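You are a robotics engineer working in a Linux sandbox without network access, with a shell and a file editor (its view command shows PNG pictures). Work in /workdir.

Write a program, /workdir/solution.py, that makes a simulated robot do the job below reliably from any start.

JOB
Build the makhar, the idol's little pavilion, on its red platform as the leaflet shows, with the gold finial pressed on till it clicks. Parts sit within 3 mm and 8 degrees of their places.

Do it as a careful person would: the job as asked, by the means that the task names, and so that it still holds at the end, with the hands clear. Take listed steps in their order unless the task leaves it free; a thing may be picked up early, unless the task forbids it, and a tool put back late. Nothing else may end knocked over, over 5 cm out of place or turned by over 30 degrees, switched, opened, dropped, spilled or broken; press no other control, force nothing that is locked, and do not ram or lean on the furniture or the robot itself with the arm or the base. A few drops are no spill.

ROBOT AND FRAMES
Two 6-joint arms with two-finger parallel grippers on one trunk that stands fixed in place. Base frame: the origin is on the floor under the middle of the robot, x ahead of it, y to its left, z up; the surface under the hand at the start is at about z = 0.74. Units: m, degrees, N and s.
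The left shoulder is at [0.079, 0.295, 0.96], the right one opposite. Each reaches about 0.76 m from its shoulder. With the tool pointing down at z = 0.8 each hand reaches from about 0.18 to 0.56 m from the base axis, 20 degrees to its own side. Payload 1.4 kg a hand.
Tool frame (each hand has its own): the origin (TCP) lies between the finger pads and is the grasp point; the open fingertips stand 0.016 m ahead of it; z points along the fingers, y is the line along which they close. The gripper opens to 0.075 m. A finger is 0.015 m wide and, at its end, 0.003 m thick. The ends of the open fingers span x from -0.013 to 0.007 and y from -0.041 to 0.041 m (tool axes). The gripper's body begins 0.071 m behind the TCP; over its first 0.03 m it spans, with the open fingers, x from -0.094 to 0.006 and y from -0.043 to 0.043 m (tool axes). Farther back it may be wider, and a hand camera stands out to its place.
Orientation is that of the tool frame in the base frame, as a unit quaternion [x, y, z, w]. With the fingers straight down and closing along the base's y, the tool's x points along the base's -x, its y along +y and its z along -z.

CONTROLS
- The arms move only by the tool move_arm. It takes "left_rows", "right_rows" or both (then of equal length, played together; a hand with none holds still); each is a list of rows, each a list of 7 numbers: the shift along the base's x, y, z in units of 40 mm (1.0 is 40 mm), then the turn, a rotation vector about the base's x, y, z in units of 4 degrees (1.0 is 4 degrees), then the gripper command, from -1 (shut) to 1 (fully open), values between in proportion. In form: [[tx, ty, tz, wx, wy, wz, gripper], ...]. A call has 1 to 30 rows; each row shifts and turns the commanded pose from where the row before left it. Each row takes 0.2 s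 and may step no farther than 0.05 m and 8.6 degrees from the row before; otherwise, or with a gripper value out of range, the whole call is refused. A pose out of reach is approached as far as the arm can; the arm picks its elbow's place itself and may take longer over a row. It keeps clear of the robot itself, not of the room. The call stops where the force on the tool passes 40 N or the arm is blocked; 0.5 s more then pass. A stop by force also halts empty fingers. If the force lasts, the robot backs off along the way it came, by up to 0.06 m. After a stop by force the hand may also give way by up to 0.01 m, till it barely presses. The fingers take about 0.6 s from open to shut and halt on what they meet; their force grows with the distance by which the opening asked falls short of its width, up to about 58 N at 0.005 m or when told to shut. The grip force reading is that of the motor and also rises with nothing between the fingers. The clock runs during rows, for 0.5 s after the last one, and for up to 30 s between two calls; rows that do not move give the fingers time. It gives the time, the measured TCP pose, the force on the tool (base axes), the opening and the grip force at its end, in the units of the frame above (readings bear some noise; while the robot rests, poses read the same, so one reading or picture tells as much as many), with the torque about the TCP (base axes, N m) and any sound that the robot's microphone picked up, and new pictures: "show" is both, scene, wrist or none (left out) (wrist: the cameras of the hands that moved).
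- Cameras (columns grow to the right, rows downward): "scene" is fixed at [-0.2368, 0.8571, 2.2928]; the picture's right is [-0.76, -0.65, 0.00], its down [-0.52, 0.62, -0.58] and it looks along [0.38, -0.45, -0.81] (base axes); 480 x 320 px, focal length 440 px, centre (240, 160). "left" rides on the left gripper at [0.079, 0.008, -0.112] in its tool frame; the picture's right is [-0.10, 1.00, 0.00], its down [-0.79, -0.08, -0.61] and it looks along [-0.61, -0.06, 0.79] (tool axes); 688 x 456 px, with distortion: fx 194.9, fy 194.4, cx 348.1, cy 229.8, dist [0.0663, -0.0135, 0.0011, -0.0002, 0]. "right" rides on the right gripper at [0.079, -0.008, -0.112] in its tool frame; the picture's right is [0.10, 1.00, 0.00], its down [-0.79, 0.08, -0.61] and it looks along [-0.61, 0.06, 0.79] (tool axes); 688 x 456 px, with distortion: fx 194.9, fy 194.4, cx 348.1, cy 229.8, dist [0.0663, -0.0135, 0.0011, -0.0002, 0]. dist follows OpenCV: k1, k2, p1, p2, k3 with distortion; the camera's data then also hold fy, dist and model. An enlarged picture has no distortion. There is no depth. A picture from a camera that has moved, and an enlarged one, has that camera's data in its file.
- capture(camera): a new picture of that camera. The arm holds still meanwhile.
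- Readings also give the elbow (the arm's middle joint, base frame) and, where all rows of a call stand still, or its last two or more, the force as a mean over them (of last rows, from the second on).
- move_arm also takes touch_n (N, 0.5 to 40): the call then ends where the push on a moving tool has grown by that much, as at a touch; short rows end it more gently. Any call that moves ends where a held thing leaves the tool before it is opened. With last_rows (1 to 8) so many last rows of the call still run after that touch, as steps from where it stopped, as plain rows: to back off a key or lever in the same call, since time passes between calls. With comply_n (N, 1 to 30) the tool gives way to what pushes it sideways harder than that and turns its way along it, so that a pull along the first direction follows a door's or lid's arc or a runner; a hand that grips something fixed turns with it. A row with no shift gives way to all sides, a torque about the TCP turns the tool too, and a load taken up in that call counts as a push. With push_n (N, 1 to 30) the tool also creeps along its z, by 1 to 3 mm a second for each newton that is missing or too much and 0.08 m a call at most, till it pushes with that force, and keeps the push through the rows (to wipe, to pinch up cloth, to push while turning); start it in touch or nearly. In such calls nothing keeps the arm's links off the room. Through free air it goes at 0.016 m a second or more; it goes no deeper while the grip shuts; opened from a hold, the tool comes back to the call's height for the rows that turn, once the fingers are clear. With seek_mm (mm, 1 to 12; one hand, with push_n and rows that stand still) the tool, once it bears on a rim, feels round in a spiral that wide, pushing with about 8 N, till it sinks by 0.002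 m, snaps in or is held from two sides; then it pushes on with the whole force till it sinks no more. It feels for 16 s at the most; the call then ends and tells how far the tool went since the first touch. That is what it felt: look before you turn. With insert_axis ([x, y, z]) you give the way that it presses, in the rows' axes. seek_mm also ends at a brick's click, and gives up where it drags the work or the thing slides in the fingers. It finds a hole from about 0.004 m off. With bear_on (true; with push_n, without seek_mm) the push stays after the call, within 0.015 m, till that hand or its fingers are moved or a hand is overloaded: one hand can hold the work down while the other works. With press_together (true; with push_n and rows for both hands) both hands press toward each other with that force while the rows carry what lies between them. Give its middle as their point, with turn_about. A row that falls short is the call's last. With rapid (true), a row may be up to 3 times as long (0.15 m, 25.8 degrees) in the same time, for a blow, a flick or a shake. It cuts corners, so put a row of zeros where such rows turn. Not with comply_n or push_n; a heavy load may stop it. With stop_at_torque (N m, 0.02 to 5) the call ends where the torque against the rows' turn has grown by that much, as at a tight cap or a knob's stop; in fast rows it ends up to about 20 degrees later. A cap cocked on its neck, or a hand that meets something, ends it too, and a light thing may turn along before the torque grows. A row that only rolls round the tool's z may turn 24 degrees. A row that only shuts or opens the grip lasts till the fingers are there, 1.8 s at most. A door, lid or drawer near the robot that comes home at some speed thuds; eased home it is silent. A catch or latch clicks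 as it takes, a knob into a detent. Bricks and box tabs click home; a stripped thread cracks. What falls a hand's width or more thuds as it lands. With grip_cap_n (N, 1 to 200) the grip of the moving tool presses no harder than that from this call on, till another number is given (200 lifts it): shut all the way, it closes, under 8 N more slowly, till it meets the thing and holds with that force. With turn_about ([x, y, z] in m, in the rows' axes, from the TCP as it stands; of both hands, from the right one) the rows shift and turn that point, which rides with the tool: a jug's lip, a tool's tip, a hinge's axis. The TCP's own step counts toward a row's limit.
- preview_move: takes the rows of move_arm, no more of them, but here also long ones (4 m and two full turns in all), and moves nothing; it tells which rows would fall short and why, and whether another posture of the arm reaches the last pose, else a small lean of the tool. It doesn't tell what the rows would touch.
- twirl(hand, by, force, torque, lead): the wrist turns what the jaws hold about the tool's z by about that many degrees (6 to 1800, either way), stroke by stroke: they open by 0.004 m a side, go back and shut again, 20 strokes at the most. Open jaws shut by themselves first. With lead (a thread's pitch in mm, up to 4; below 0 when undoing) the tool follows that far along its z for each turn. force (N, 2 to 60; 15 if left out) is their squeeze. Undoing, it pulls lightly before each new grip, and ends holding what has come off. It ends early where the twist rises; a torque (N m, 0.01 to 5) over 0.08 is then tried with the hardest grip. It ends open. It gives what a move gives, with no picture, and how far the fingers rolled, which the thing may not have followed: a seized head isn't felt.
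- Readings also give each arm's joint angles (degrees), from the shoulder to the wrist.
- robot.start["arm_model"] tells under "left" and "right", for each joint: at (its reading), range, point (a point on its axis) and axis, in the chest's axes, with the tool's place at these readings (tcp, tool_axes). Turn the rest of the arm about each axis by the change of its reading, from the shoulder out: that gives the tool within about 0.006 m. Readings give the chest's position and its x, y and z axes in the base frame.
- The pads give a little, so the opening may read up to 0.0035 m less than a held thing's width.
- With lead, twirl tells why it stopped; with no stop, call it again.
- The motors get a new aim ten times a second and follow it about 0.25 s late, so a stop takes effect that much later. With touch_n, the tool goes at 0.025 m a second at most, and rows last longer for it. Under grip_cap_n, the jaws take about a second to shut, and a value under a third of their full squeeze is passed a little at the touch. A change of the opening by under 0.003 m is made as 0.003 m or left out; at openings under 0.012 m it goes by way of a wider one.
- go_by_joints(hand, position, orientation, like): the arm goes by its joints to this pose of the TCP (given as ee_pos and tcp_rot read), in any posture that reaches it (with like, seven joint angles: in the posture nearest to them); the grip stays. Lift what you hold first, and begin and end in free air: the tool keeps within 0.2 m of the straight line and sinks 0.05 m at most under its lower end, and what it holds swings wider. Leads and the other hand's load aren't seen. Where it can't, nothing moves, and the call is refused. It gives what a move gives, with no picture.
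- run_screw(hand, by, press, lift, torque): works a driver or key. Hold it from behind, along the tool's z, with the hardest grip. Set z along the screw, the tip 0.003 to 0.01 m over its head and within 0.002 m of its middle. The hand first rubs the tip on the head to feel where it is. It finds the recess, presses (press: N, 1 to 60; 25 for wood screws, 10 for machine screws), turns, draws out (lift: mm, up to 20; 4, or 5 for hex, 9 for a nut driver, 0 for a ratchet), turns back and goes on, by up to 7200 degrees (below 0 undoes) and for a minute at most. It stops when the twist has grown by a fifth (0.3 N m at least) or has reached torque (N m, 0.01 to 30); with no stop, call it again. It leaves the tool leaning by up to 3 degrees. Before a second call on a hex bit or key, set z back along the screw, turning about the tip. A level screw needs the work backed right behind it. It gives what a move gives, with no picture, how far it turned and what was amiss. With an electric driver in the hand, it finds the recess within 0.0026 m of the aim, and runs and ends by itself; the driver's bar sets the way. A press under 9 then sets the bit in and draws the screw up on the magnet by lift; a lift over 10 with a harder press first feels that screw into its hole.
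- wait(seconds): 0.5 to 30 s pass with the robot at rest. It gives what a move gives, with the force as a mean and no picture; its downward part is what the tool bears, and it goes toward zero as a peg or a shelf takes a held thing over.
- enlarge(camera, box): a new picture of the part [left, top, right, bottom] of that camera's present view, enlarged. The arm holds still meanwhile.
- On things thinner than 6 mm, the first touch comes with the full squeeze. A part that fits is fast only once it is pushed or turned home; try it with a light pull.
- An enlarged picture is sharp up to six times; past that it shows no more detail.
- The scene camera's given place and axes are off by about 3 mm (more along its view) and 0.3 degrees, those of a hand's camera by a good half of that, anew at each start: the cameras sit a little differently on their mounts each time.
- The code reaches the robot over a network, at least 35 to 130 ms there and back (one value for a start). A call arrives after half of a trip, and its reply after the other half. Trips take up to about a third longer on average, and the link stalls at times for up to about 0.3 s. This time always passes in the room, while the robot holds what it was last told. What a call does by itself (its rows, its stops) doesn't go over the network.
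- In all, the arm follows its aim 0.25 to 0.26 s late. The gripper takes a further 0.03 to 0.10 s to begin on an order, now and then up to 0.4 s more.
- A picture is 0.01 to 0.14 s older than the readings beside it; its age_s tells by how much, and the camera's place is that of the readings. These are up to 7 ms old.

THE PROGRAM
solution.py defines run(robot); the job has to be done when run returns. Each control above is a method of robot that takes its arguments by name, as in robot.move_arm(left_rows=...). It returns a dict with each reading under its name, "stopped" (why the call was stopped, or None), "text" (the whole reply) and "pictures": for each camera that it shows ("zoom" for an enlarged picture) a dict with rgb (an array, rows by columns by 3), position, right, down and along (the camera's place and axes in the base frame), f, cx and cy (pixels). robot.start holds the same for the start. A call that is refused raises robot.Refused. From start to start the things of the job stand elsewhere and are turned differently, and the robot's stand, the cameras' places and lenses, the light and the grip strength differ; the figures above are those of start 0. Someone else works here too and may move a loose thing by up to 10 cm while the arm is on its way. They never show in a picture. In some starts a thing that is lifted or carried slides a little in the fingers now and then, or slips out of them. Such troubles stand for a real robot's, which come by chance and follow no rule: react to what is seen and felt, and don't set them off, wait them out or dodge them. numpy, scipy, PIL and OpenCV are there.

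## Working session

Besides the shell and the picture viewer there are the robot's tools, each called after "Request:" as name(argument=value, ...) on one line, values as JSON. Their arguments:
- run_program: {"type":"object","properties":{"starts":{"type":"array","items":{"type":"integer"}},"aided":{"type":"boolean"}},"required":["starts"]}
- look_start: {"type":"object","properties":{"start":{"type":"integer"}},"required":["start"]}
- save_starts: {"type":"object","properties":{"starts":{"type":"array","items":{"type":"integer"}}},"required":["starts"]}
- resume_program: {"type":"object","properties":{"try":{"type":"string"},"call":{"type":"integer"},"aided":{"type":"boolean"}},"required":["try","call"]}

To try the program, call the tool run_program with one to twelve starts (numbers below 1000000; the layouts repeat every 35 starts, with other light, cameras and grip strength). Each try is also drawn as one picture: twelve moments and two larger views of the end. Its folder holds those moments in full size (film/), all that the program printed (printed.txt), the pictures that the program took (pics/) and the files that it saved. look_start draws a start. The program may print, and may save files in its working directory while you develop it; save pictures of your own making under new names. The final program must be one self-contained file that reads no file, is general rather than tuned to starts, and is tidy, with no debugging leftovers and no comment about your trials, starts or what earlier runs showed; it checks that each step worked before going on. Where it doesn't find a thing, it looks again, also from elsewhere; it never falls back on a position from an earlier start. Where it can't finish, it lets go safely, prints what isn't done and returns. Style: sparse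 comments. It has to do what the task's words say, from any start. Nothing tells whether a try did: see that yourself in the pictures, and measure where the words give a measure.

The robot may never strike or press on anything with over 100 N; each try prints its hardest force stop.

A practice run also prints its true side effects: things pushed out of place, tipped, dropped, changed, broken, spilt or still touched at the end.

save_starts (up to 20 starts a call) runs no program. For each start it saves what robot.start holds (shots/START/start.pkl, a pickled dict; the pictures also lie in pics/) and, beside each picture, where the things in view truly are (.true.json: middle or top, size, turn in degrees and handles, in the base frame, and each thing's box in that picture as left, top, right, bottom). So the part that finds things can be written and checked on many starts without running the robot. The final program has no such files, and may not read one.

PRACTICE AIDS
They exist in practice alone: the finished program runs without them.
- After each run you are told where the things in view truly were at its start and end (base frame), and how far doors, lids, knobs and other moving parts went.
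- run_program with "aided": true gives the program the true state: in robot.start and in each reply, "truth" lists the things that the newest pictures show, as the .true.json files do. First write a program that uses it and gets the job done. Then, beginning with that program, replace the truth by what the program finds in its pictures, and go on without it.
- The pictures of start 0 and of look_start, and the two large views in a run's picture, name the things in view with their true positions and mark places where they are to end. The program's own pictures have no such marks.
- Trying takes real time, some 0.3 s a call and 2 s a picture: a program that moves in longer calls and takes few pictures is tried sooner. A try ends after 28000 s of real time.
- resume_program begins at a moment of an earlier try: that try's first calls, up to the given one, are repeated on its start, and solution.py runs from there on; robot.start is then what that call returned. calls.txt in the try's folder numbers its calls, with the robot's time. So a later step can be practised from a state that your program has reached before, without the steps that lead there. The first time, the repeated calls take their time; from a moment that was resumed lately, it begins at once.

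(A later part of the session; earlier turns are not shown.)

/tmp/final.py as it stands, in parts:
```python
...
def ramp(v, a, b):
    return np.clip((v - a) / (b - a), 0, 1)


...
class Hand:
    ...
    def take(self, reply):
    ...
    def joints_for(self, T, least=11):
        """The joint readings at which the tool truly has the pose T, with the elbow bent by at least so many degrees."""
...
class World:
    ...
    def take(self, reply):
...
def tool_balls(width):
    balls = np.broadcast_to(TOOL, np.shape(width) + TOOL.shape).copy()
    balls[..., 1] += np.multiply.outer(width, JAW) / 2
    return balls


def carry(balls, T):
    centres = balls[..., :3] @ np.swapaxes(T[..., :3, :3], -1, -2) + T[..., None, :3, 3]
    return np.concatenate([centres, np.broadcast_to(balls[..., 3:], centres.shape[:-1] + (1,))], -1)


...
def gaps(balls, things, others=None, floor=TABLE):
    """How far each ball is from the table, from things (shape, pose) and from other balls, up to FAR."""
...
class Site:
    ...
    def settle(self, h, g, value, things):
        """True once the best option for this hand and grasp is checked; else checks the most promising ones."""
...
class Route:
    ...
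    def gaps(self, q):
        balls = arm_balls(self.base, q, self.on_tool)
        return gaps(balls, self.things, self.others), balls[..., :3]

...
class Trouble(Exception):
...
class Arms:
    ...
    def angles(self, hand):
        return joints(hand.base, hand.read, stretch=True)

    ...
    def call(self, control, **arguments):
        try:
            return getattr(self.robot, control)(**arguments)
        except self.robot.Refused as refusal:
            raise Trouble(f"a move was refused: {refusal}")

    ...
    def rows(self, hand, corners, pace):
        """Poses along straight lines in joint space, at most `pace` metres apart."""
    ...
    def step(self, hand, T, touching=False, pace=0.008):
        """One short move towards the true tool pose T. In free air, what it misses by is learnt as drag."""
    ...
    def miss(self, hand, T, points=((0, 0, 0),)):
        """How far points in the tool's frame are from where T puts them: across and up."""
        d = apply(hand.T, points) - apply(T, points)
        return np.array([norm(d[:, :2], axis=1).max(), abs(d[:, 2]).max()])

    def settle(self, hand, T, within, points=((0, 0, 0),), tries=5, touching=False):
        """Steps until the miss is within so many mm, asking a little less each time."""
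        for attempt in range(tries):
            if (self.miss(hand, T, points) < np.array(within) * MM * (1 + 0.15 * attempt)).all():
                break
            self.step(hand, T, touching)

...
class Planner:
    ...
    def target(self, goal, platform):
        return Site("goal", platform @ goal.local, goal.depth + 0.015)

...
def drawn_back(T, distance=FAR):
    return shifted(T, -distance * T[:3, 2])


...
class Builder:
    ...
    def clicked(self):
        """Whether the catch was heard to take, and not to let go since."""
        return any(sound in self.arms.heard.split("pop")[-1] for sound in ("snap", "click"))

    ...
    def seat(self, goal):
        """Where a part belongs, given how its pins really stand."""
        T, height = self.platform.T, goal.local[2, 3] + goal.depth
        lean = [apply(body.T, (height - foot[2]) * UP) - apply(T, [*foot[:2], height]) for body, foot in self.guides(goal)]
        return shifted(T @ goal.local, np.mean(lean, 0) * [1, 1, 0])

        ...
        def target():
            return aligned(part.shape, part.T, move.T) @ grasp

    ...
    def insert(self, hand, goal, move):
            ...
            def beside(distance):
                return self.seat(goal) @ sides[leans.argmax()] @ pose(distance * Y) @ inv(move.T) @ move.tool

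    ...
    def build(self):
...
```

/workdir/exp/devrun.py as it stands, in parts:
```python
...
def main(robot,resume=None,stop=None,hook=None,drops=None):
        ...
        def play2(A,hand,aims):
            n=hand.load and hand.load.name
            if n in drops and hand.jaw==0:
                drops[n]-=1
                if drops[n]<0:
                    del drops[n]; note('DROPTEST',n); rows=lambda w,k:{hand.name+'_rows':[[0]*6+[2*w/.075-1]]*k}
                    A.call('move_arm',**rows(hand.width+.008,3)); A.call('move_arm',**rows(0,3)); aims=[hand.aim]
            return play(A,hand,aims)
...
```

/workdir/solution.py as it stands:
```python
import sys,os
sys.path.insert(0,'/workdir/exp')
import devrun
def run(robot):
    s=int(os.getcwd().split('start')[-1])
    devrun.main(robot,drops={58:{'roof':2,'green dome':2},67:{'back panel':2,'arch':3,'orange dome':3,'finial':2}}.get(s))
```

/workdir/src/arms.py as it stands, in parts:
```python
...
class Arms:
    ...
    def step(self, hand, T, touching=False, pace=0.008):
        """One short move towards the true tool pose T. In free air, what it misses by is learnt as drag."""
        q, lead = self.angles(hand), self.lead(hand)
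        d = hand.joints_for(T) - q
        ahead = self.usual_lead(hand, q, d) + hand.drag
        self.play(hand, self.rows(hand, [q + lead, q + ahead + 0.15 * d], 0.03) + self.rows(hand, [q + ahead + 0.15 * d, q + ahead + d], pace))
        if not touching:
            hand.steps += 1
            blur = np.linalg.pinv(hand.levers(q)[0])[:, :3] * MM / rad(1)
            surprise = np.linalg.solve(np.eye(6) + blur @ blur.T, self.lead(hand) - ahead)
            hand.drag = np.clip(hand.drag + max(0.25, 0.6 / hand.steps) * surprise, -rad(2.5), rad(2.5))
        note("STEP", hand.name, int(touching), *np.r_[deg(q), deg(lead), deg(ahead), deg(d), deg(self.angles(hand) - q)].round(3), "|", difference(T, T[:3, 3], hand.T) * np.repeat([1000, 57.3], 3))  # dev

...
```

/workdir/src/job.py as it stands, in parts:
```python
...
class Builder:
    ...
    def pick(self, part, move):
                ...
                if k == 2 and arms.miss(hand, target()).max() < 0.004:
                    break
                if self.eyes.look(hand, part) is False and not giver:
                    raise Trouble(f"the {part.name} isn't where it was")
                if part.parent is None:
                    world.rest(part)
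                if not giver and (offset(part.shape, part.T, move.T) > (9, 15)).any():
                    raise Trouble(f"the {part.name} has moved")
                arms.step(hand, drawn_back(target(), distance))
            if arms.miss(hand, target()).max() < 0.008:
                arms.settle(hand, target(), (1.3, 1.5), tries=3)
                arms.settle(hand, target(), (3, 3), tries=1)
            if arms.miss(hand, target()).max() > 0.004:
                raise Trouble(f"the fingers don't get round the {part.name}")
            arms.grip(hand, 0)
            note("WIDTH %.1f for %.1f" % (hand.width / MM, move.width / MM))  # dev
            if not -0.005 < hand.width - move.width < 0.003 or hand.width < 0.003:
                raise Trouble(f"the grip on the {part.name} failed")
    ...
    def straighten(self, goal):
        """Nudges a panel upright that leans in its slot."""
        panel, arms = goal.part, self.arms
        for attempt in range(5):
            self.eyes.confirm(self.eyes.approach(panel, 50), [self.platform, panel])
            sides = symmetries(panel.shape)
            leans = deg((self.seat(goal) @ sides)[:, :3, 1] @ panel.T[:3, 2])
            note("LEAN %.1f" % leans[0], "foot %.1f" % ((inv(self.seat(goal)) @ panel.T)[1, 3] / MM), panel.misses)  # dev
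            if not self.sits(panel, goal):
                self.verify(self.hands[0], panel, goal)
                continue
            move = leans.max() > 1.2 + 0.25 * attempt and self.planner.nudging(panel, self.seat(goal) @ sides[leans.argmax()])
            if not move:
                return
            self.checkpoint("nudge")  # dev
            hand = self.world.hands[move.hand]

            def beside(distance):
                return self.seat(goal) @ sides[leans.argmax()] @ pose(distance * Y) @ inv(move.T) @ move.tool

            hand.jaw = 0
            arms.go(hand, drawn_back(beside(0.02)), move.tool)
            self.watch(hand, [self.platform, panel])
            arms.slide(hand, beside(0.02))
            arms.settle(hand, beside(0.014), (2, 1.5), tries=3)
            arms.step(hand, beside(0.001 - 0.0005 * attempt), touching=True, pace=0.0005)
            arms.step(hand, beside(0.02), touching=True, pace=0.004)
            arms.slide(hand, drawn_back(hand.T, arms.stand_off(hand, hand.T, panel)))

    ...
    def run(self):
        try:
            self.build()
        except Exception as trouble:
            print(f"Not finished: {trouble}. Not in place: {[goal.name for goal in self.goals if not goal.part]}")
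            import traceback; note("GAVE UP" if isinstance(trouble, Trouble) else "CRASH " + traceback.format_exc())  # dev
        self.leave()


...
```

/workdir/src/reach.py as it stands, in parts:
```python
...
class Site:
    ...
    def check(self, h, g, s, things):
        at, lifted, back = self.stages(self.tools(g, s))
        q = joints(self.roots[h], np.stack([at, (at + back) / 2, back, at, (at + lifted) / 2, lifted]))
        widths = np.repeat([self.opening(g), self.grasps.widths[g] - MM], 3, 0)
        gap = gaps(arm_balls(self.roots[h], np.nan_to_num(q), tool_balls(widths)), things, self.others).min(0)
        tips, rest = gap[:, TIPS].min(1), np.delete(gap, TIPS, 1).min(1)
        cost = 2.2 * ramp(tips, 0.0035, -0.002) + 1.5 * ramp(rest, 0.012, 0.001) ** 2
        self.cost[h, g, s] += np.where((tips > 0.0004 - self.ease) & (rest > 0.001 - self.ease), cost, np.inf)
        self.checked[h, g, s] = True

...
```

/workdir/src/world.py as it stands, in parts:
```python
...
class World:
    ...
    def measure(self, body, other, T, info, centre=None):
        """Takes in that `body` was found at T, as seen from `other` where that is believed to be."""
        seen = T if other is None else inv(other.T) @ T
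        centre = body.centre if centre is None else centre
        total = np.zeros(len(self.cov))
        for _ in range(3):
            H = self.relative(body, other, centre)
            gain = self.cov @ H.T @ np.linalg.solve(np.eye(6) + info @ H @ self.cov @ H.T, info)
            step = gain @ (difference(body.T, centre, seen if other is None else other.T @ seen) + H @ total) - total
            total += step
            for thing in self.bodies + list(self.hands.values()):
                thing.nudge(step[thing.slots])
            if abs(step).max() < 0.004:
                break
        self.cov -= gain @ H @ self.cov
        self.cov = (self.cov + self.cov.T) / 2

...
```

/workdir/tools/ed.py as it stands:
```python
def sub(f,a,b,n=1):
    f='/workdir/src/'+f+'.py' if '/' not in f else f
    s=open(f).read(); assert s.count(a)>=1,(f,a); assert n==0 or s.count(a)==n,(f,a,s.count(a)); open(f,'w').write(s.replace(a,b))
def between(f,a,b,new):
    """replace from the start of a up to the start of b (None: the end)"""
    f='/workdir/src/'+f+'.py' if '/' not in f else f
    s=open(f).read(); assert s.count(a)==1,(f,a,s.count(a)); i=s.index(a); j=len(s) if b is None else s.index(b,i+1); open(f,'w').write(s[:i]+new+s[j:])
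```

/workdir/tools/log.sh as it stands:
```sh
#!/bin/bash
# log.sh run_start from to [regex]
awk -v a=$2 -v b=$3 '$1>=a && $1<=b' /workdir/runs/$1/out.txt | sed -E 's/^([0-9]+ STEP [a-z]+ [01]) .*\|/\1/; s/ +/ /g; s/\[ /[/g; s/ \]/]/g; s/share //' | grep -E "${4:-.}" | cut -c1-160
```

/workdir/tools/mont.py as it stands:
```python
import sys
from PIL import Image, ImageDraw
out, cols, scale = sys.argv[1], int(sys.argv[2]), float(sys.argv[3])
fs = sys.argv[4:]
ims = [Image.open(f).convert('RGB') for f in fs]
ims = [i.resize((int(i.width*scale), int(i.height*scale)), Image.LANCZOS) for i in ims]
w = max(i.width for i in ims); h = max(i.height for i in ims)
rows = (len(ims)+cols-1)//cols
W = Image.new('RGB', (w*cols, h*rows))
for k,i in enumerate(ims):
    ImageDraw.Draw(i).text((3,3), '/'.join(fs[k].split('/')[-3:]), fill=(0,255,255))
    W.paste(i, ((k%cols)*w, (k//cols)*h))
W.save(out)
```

```bash
cd /workdir && k=runs/027_start90/k; python tools/mont.py /tmp/a.png 3 0.7 $k/297.jpg $k/300.jpg $k/303.jpg; tools/log.sh 027_start90 672 695 "STEP|TRAVEL" | cut -c1-100
```

```text
673 TRAVEL right 2 [0.46 0.1 0.99] [0.35 -2.99 -2.05 -0.55 -0.21 -0.02] care 1
680 STEP right 0 [1.12 -1.77 4.05 0.35 -0.51 -0.24]
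681 STEP right 0 [1.32 -0.39 3.87 0.36 -0.59 -0.14]
682 STEP right 0 [1. -0.31 4.13 0.35 -0.59 -0.12]
683 STEP right 0 [0.38 -0.1 4.01 0.3 -0.65 -0.06]
684 STEP right 0 [0.37 -0.17 3.92 0.35 -0.71 -0.03]
691 STEP right 0 [0.15 -0.52 3.97 0.44 -0.48 -0.17]
692 STEP right 0 [0.02 -0.28 3.74 0.34 -0.61 0.]
693 STEP right 0 [0.02 -0.38 3.76 0.4 -0.54 -0.02]
694 STEP right 0 [-0.05 -0.1 4.22 0.96 -0.48 0.14]
695 STEP right 0 [-0.17 0.19 3.82 0.66 -0.5 -0.06]
```

View /tmp/a.png

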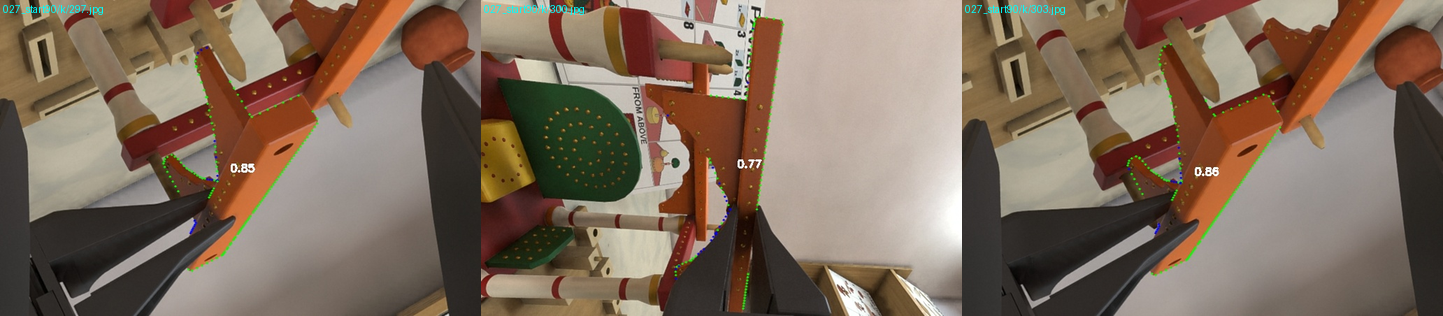

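```bash
cd /workdir && tools/log.sh 027_start76 885 1040 "PICK|INSERT|DOWN|TROUBLE|MISS|PLACED|TEXT|PLAN|HELD|IDENT|WIDTH|TOUR|FORGET" | cut -c1-130 | head -40;  tools/log.sh 027_start76 1010 1023 "STEP|LOOK" | cut -c1-100
```

```text
887 PLACED corner dome [0.62 0.08] [-0.11 0.56 0.25 -0.08 0.03 -0.] 0
887 PLAN orange dome [0.6]
887 PICK orange dome right rest [0.36 0.22 0.77] lean 37 grasp [-7.17 0. 18.36] [0.61 -0. -0.79]
892 LOOK right orange dome 1.00 n 198 q 0.05 s 7 [0.06 -0.83 -2. 0.19 0.21 -0.] MISS #353
895 TROUBLE the orange dome isn't where it was
898 LOOK left orange dome 1.00 n 186 q 0.03 s 2 [2.21 0.86 1.35 0.69 -0.84 -0.] MISS #354
901 IDENT left [0.4 0.15 0.78] orange dome n 115 q 0.51 s 0 tilt 91 {'arch': 0.2, 'orange dome': 0.51} #355
903 IDENT left [0.24 0.53 0.75] arch n 118 q 0.57 s 2 tilt 167 {'arch': 0.57, 'orange dome': 0.46} #356
904 IDENT left [0.37 -0.03 0.78] orange dome n 32 q 0.00 s 1 tilt 82 {'orange dome': 0.0} #357
907 LOOK right orange dome 1.00 n 192 q 0.01 s 2 [1.53 2.2 1.74 0.87 -1.68 -0.] MISS #358
912 IDENT right [0.5 0.14 0.81] orange dome n 37 q 0.00 s 3 tilt 100 {'orange dome': 0.0} #359
914 TOUR left 0 
917 LOOK left orange dome 1.00 n 189 q 0.02 s 1 [0.48 -0.11 0.06 3.3 -0.34 -0.02] MISS #362
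920 IDENT left [0.41 0.14 0.75] orange dome n 183 q 0.96 s 0 tilt 1 {'arch': 0.23, 'orange dome': 0.96} #363
922 TOUR right 0 
925 PLAN orange dome [0.7]
925 PICK orange dome right rest [0.41 0.14 0.77] lean 37 grasp [-7.17 0. 18.36] [0.61 -0. -0.79]
935 WIDTH 56.2 for 58.0
938 HELD [0.93 0.12] width 56.2
938 INSERT orange dome right [0. 0. 0.23] lean 38 [33.9 21.38 82.57 41.3 -15.58 21.18]
970 PLACED orange dome [1.42 0.3] [-1.3 -0.15 0.53 -0.3 0.01 -0.] 0
970 PLAN green dome [1.5]
970 PICK green dome left rest [0.36 0.29 0.77] lean 44 grasp [-8.34 0. 16.92] [0.71 0. -0.71]
980 WIDTH 36.4 for 38.0
983 LOOK left green dome 0.82 n 94 q 0.46 s 1 [0.3 1.15 0.15 -2.78 0.55 0.02] MISS #382
983 HELD [0.4 0.2] width 36.4
983 INSERT green dome left [0. 0. 0.25] lean 45 [-40.49 29.42 69.23 36.86 -5.89 6.06]
1012 PLACED green dome [1.76 1.66] [-1.33 -1.1 0.37 -1.52 0.69 -0.01] 0
1012 PLAN finial [2.6]
1012 PICK finial left rest [0.4 0.08 0.76] lean 15 grasp [-10.5 0. 13.1] [1. -0. 0.]
1023 TROUBLE the fingers don't get round the finial
1023 PLAN finial [4.4]
1023 PICK finial left rest [0.4 0.08 0.76] lean 15 grasp [-10.5 0. 13.1] [1. -0. 0.]
1030 WIDTH 20.8 for 22.0
1033 HELD [0.74 0.02] width 20.8
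1033 INSERT finial left [0. 0. 0.27] lean 90 [-51.83 18.25 118.77 -47.04 31.9 0.11]
1010 STEP left 0 [-0.99 -0.12 1.93 -0.15 -0.25 0.29]
1011 LOOK left green dome 0.93 n 111 q 0.88 s 1 [-0.14 0.53 -0.2 2.29 2.53 0.01] #391
1012 LOOK right green dome 0.92 n 126 q 0.93 s 9 [0.06 1.31 -0.11 -2.86 -1.68 0.05] #392
1015 LOOK left finial 1.00 n 134 q 0.96 s 4 [-0.13 -2.02 -1.2 -0.01 -0.34 -0.35] #393
1016 STEP left 0 [-2.8 2.01 -0.55 0.17 0.76 -0.09]
1017 LOOK left finial 1.00 n 134 q 0.97 s 4 [0.68 0.63 -0.68 -0.01 -0.17 0.16] #394
1018 STEP left 0 [-2.15 3.93 11.11 0.3 0.85 0.42]
1019 LOOK left finial 1.00 n 134 q 0.97 s 3 [0.3 -0.61 -1.12 -0. -0.09 0.04] #395
1020 STEP left 0 [-2.01 4.15 11.03 0.43 0.73 0.43]
1022 STEP left 0 [-1.99 -2.23 -0.2 -0.14 -0.04 -0.5]
1023 STEP left 0 [-2.06 0.04 -1.18 0.15 -0.06 -0.39]
```

```bash
cd /workdir && cat > /tmp/e8.py <<'E'
import sys,re; sys.path.insert(0,'/workdir/tools')
from ed import *
sub('arms','''        q, lead = self.angles(hand), self.lead(hand)
        d = hand.joints_for(T) - q
''','''        if self.miss(hand, T).max() > 0.06:
            raise Trouble(f"the {hand.name} hand is far off its way")
        q, lead = self.angles(hand), self.lead(hand)
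        d = hand.joints_for(T) - q
''')
sub('job','''            arms.step(hand, beside(0.001 - 0.0005 * attempt), touching=True, pace=0.0005)
''','''            for _ in range(3):
                if gaps(carry(tool_balls(0.0), hand.T), [(panel.shape, self.seat(goal))]).min() > 0.0017:
                    arms.step(hand, beside(0.0005), pace=0.0005)
''')
sub('reach','''1.5 * ramp(rest, 0.012, 0.001) ** 2
''','''1.5 * ramp(rest, 0.012, 0.001) ** 2 + 3 * ramp(rest, 0.001, -0.001)
''')
sub('job','''                arms.step(hand, drawn_back(target(), distance))
''','''                if k == 1:
                    arms.settle(hand, drawn_back(target(), 0.018), (2.5, 3), tries=2)
                arms.step(hand, drawn_back(target(), distance))
''')
sub('/workdir/exp/devrun.py',"A.call('move_arm',**rows(0,3)); aims=[hand.aim]","A.take(hand,A.call('move_arm',**rows(0,3)),hand.aim)")
E
python /tmp/e8.py; cat tools/build.py; python tools/build.py && sed -n 1,30p solution.py && grep -n "#" solution.py | cut -c1-170 && awk 'length>150' solution.py | wc -l
```

```text
"""concatenates src/ into one self-contained file"""
import re,sys
HEAD='''"""Builds the makhar on its platform, in the leaflet's order, and presses the finial on till it clicks.

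The hand cameras find the parts by fitting their outlines. One filter keeps track of the parts and of the arms' errors.
Each part is lined up under both cameras, let down by feel, and looked at again before the next one is fetched.
"""
from contextlib import suppress
from copy import deepcopy
from functools import cached_property, lru_cache

import cv2
import numpy as np
'''
TITLES=dict(kin="Poses and the arm's kinematics",shapes="The parts' shapes",sight="Fitting shapes to pictures",world="What is known",
            reach="Clearance, grasps and routes",arms="Moving",eyes="Looking",plans="Planning",job="The job")
imports,parts=set(),[]
for m,title in TITLES.items():
    out=[]
    for l in open(f'/workdir/src/{m}.py').read().split('\n'):
        if l.rstrip().endswith('# dev'): continue
        if re.match(r'from \w+ import \*',l): continue
        if re.match(r'(from \S+ )?import ',l): imports.add(l); continue
        out.append(l.replace('# final: ',''))
    parts.append(f'# ---- {title} ----\n\n'+'\n'.join(out).strip('\n'))
extra=sorted(l for l in imports if l+'\n' not in HEAD)
merged={}
for l in extra:
    m=re.match(r'from (\S+) import (.*)',l); assert m,l
    merged.setdefault(m[1],set()).update(m[2].split(', '))
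s=HEAD+''.join(f'from {k} import {", ".join(sorted(v))}\n' for k,v in sorted(merged.items()))+'\n'+'\n\n\n'.join(parts)+'\n'
s=re.sub(r'\n{4,}','\n\n\n',s)
s=re.sub(r'\n{3}(?=    )','\n\n',s)
compile(s,'solution.py','exec')
open(sys.argv[1] if len(sys.argv)>1 else '/workdir/solution.py','w').write(s)
print(len(s.split('\n')),'lines')
2487 lines
"""Builds the makhar on its platform, in the leaflet's order, and presses the finial on till it clicks.

The hand cameras find the parts by fitting their outlines. One filter keeps track of the parts and of the arms' errors.
Each part is lined up under both cameras, let down by feel, and looked at again before the next one is fetched.
"""
from contextlib import suppress
from copy import deepcopy
from functools import cached_property, lru_cache

import cv2
import numpy as np
from scipy.linalg import block_diag
from scipy.spatial import ConvexHull, cKDTree
from scipy.spatial.transform import Rotation

# ---- Poses and the arm's kinematics ----

rad, deg = np.radians, np.degrees
X, Y, UP = np.eye(3)
norm = np.linalg.norm
HANDS = ("left", "right")


def unit(v):
    v = np.asarray(v, float)
    return v / np.maximum(np.linalg.norm(v, axis=-1, keepdims=True), 1e-12)


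def rotation(w):
    return Rotation.from_rotvec(w).as_matrix()
16:# ---- Poses and the arm's kinematics ----
121:# ---- The parts' shapes ----
163:        self.ridges = np.zeros((0, 14))  # point, tangent, two face normals, bevel, paint
164:        self.marks = np.zeros((0, 11))  # point, face normal, outward, paint inside, paint outside
165:        self.flanks = np.zeros((0, 5))  # radius, height, normal, paint
413:# ---- Fitting shapes to pictures ----
601:        # a rim mirrors its surroundings, so the paint may show only a little farther in
620:            # the whole silhouette, and each stretch of it, may lie a little off the model
664:# ---- What is known ----
718:    # wander, joint zeros, sag, play, the arm's mount, the tool's mount
958:# ---- Clearance, grasps and routes ----
1056:# closing line, width, contact points, how far the tips reach past them, extra cost
1275:# ---- Moving ----
1472:# ---- Looking ----
1474:# tool position, heading and lean of the left hand; the right hand's are mirrored
1614:            self.world.loosen(body, loose(0.1, [3, 0, 0]), body.T)  # it rocks in its slot
1799:# ---- Planning ----
1801:# the leaflet's steps: part, its places on the platform, height, heading, how deep it goes on
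1812:        self.proud = 0.004 * (name == "finial")  # so far it may stand above its place until it is pressed
2020:# ---- The job ----
1
```

```bash
cd /workdir && python - <<'E'
import sys; sys.path.insert(0,'/workdir/tools')
from ed import *
sub('job','''            self.build()
        except''','''            self.build()
            print("Finished: every part is in its place and the finial clicked.")
        except''')
E
cat > tools/lint.py <<'E'
"""undefined and unused names in the built file"""
import ast,builtins,symtable,sys,re,collections
s=open(sys.argv[1] if len(sys.argv)>1 else '/workdir/solution.py').read(); tree=ast.parse(s)
top=symtable.symtable(s,'s','exec'); defined={x.get_name() for x in top.get_symbols() if x.is_assigned() or x.is_imported() or x.is_namespace()}
def walk(t):
    for x in t.get_symbols():
        if x.is_global() and x.is_referenced() and x.get_name() not in defined and not hasattr(builtins,x.get_name()): print('undefined',x.get_name(),'in',t.get_name())
    for c in t.get_children(): walk(c)
walk(top)
loads=collections.Counter(n.id if isinstance(n,ast.Name) else n.attr for n in ast.walk(tree) if isinstance(n,(ast.Name,ast.Attribute)) and isinstance(n.ctx,ast.Load))
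print('unused globals',sorted(n for n in defined if not loads[n]))
print('unused methods',[n.name for n in ast.walk(tree) if isinstance(n,ast.FunctionDef) and not loads[n.name] and not n.name.startswith('__')])
print('unread attributes',sorted({n.attr for n in ast.walk(tree) if isinstance(n,ast.Attribute) and isinstance(n.ctx,ast.Store) and not loads[n.attr]}))
for f in ast.walk(tree):
    if isinstance(f,ast.FunctionDef):
        used={n.id for n in ast.walk(f) if isinstance(n,ast.Name) and isinstance(n.ctx,ast.Load)}
        u={n.id for n in ast.walk(f) if isinstance(n,ast.Name) and isinstance(n.ctx,ast.Store)}|{a.arg for a in f.args.args}
        u-=used|{'_','self'}
        if u: print('unused in',f.name,u)
names=[n.name for n in tree.body if isinstance(n,(ast.FunctionDef,ast.ClassDef))]+[t.id for n in tree.body if isinstance(n,ast.Assign) for a in n.targets for t in ast.walk(a) if isinstance(t,ast.Name)]
print('defined twice',[n for n,c in collections.Counter(names).items() if c>1])
print('long',[k+1 for k,l in enumerate(s.split('\n')) if len(l)>150], 'suspicious',re.findall(r'\bopen\(|\bnote\b|pickle|checkpoint|truth',s))
E
python tools/build.py && python tools/lint.py; git status 2>/dev/null | head -1; mkdir -p keep && cp -r src keep/src028 && cp solution.py keep/solution028.py
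```

```text
2488 lines
unused globals []
unused methods []
unread attributes []
defined twice []
long [1864] suspicious []
```

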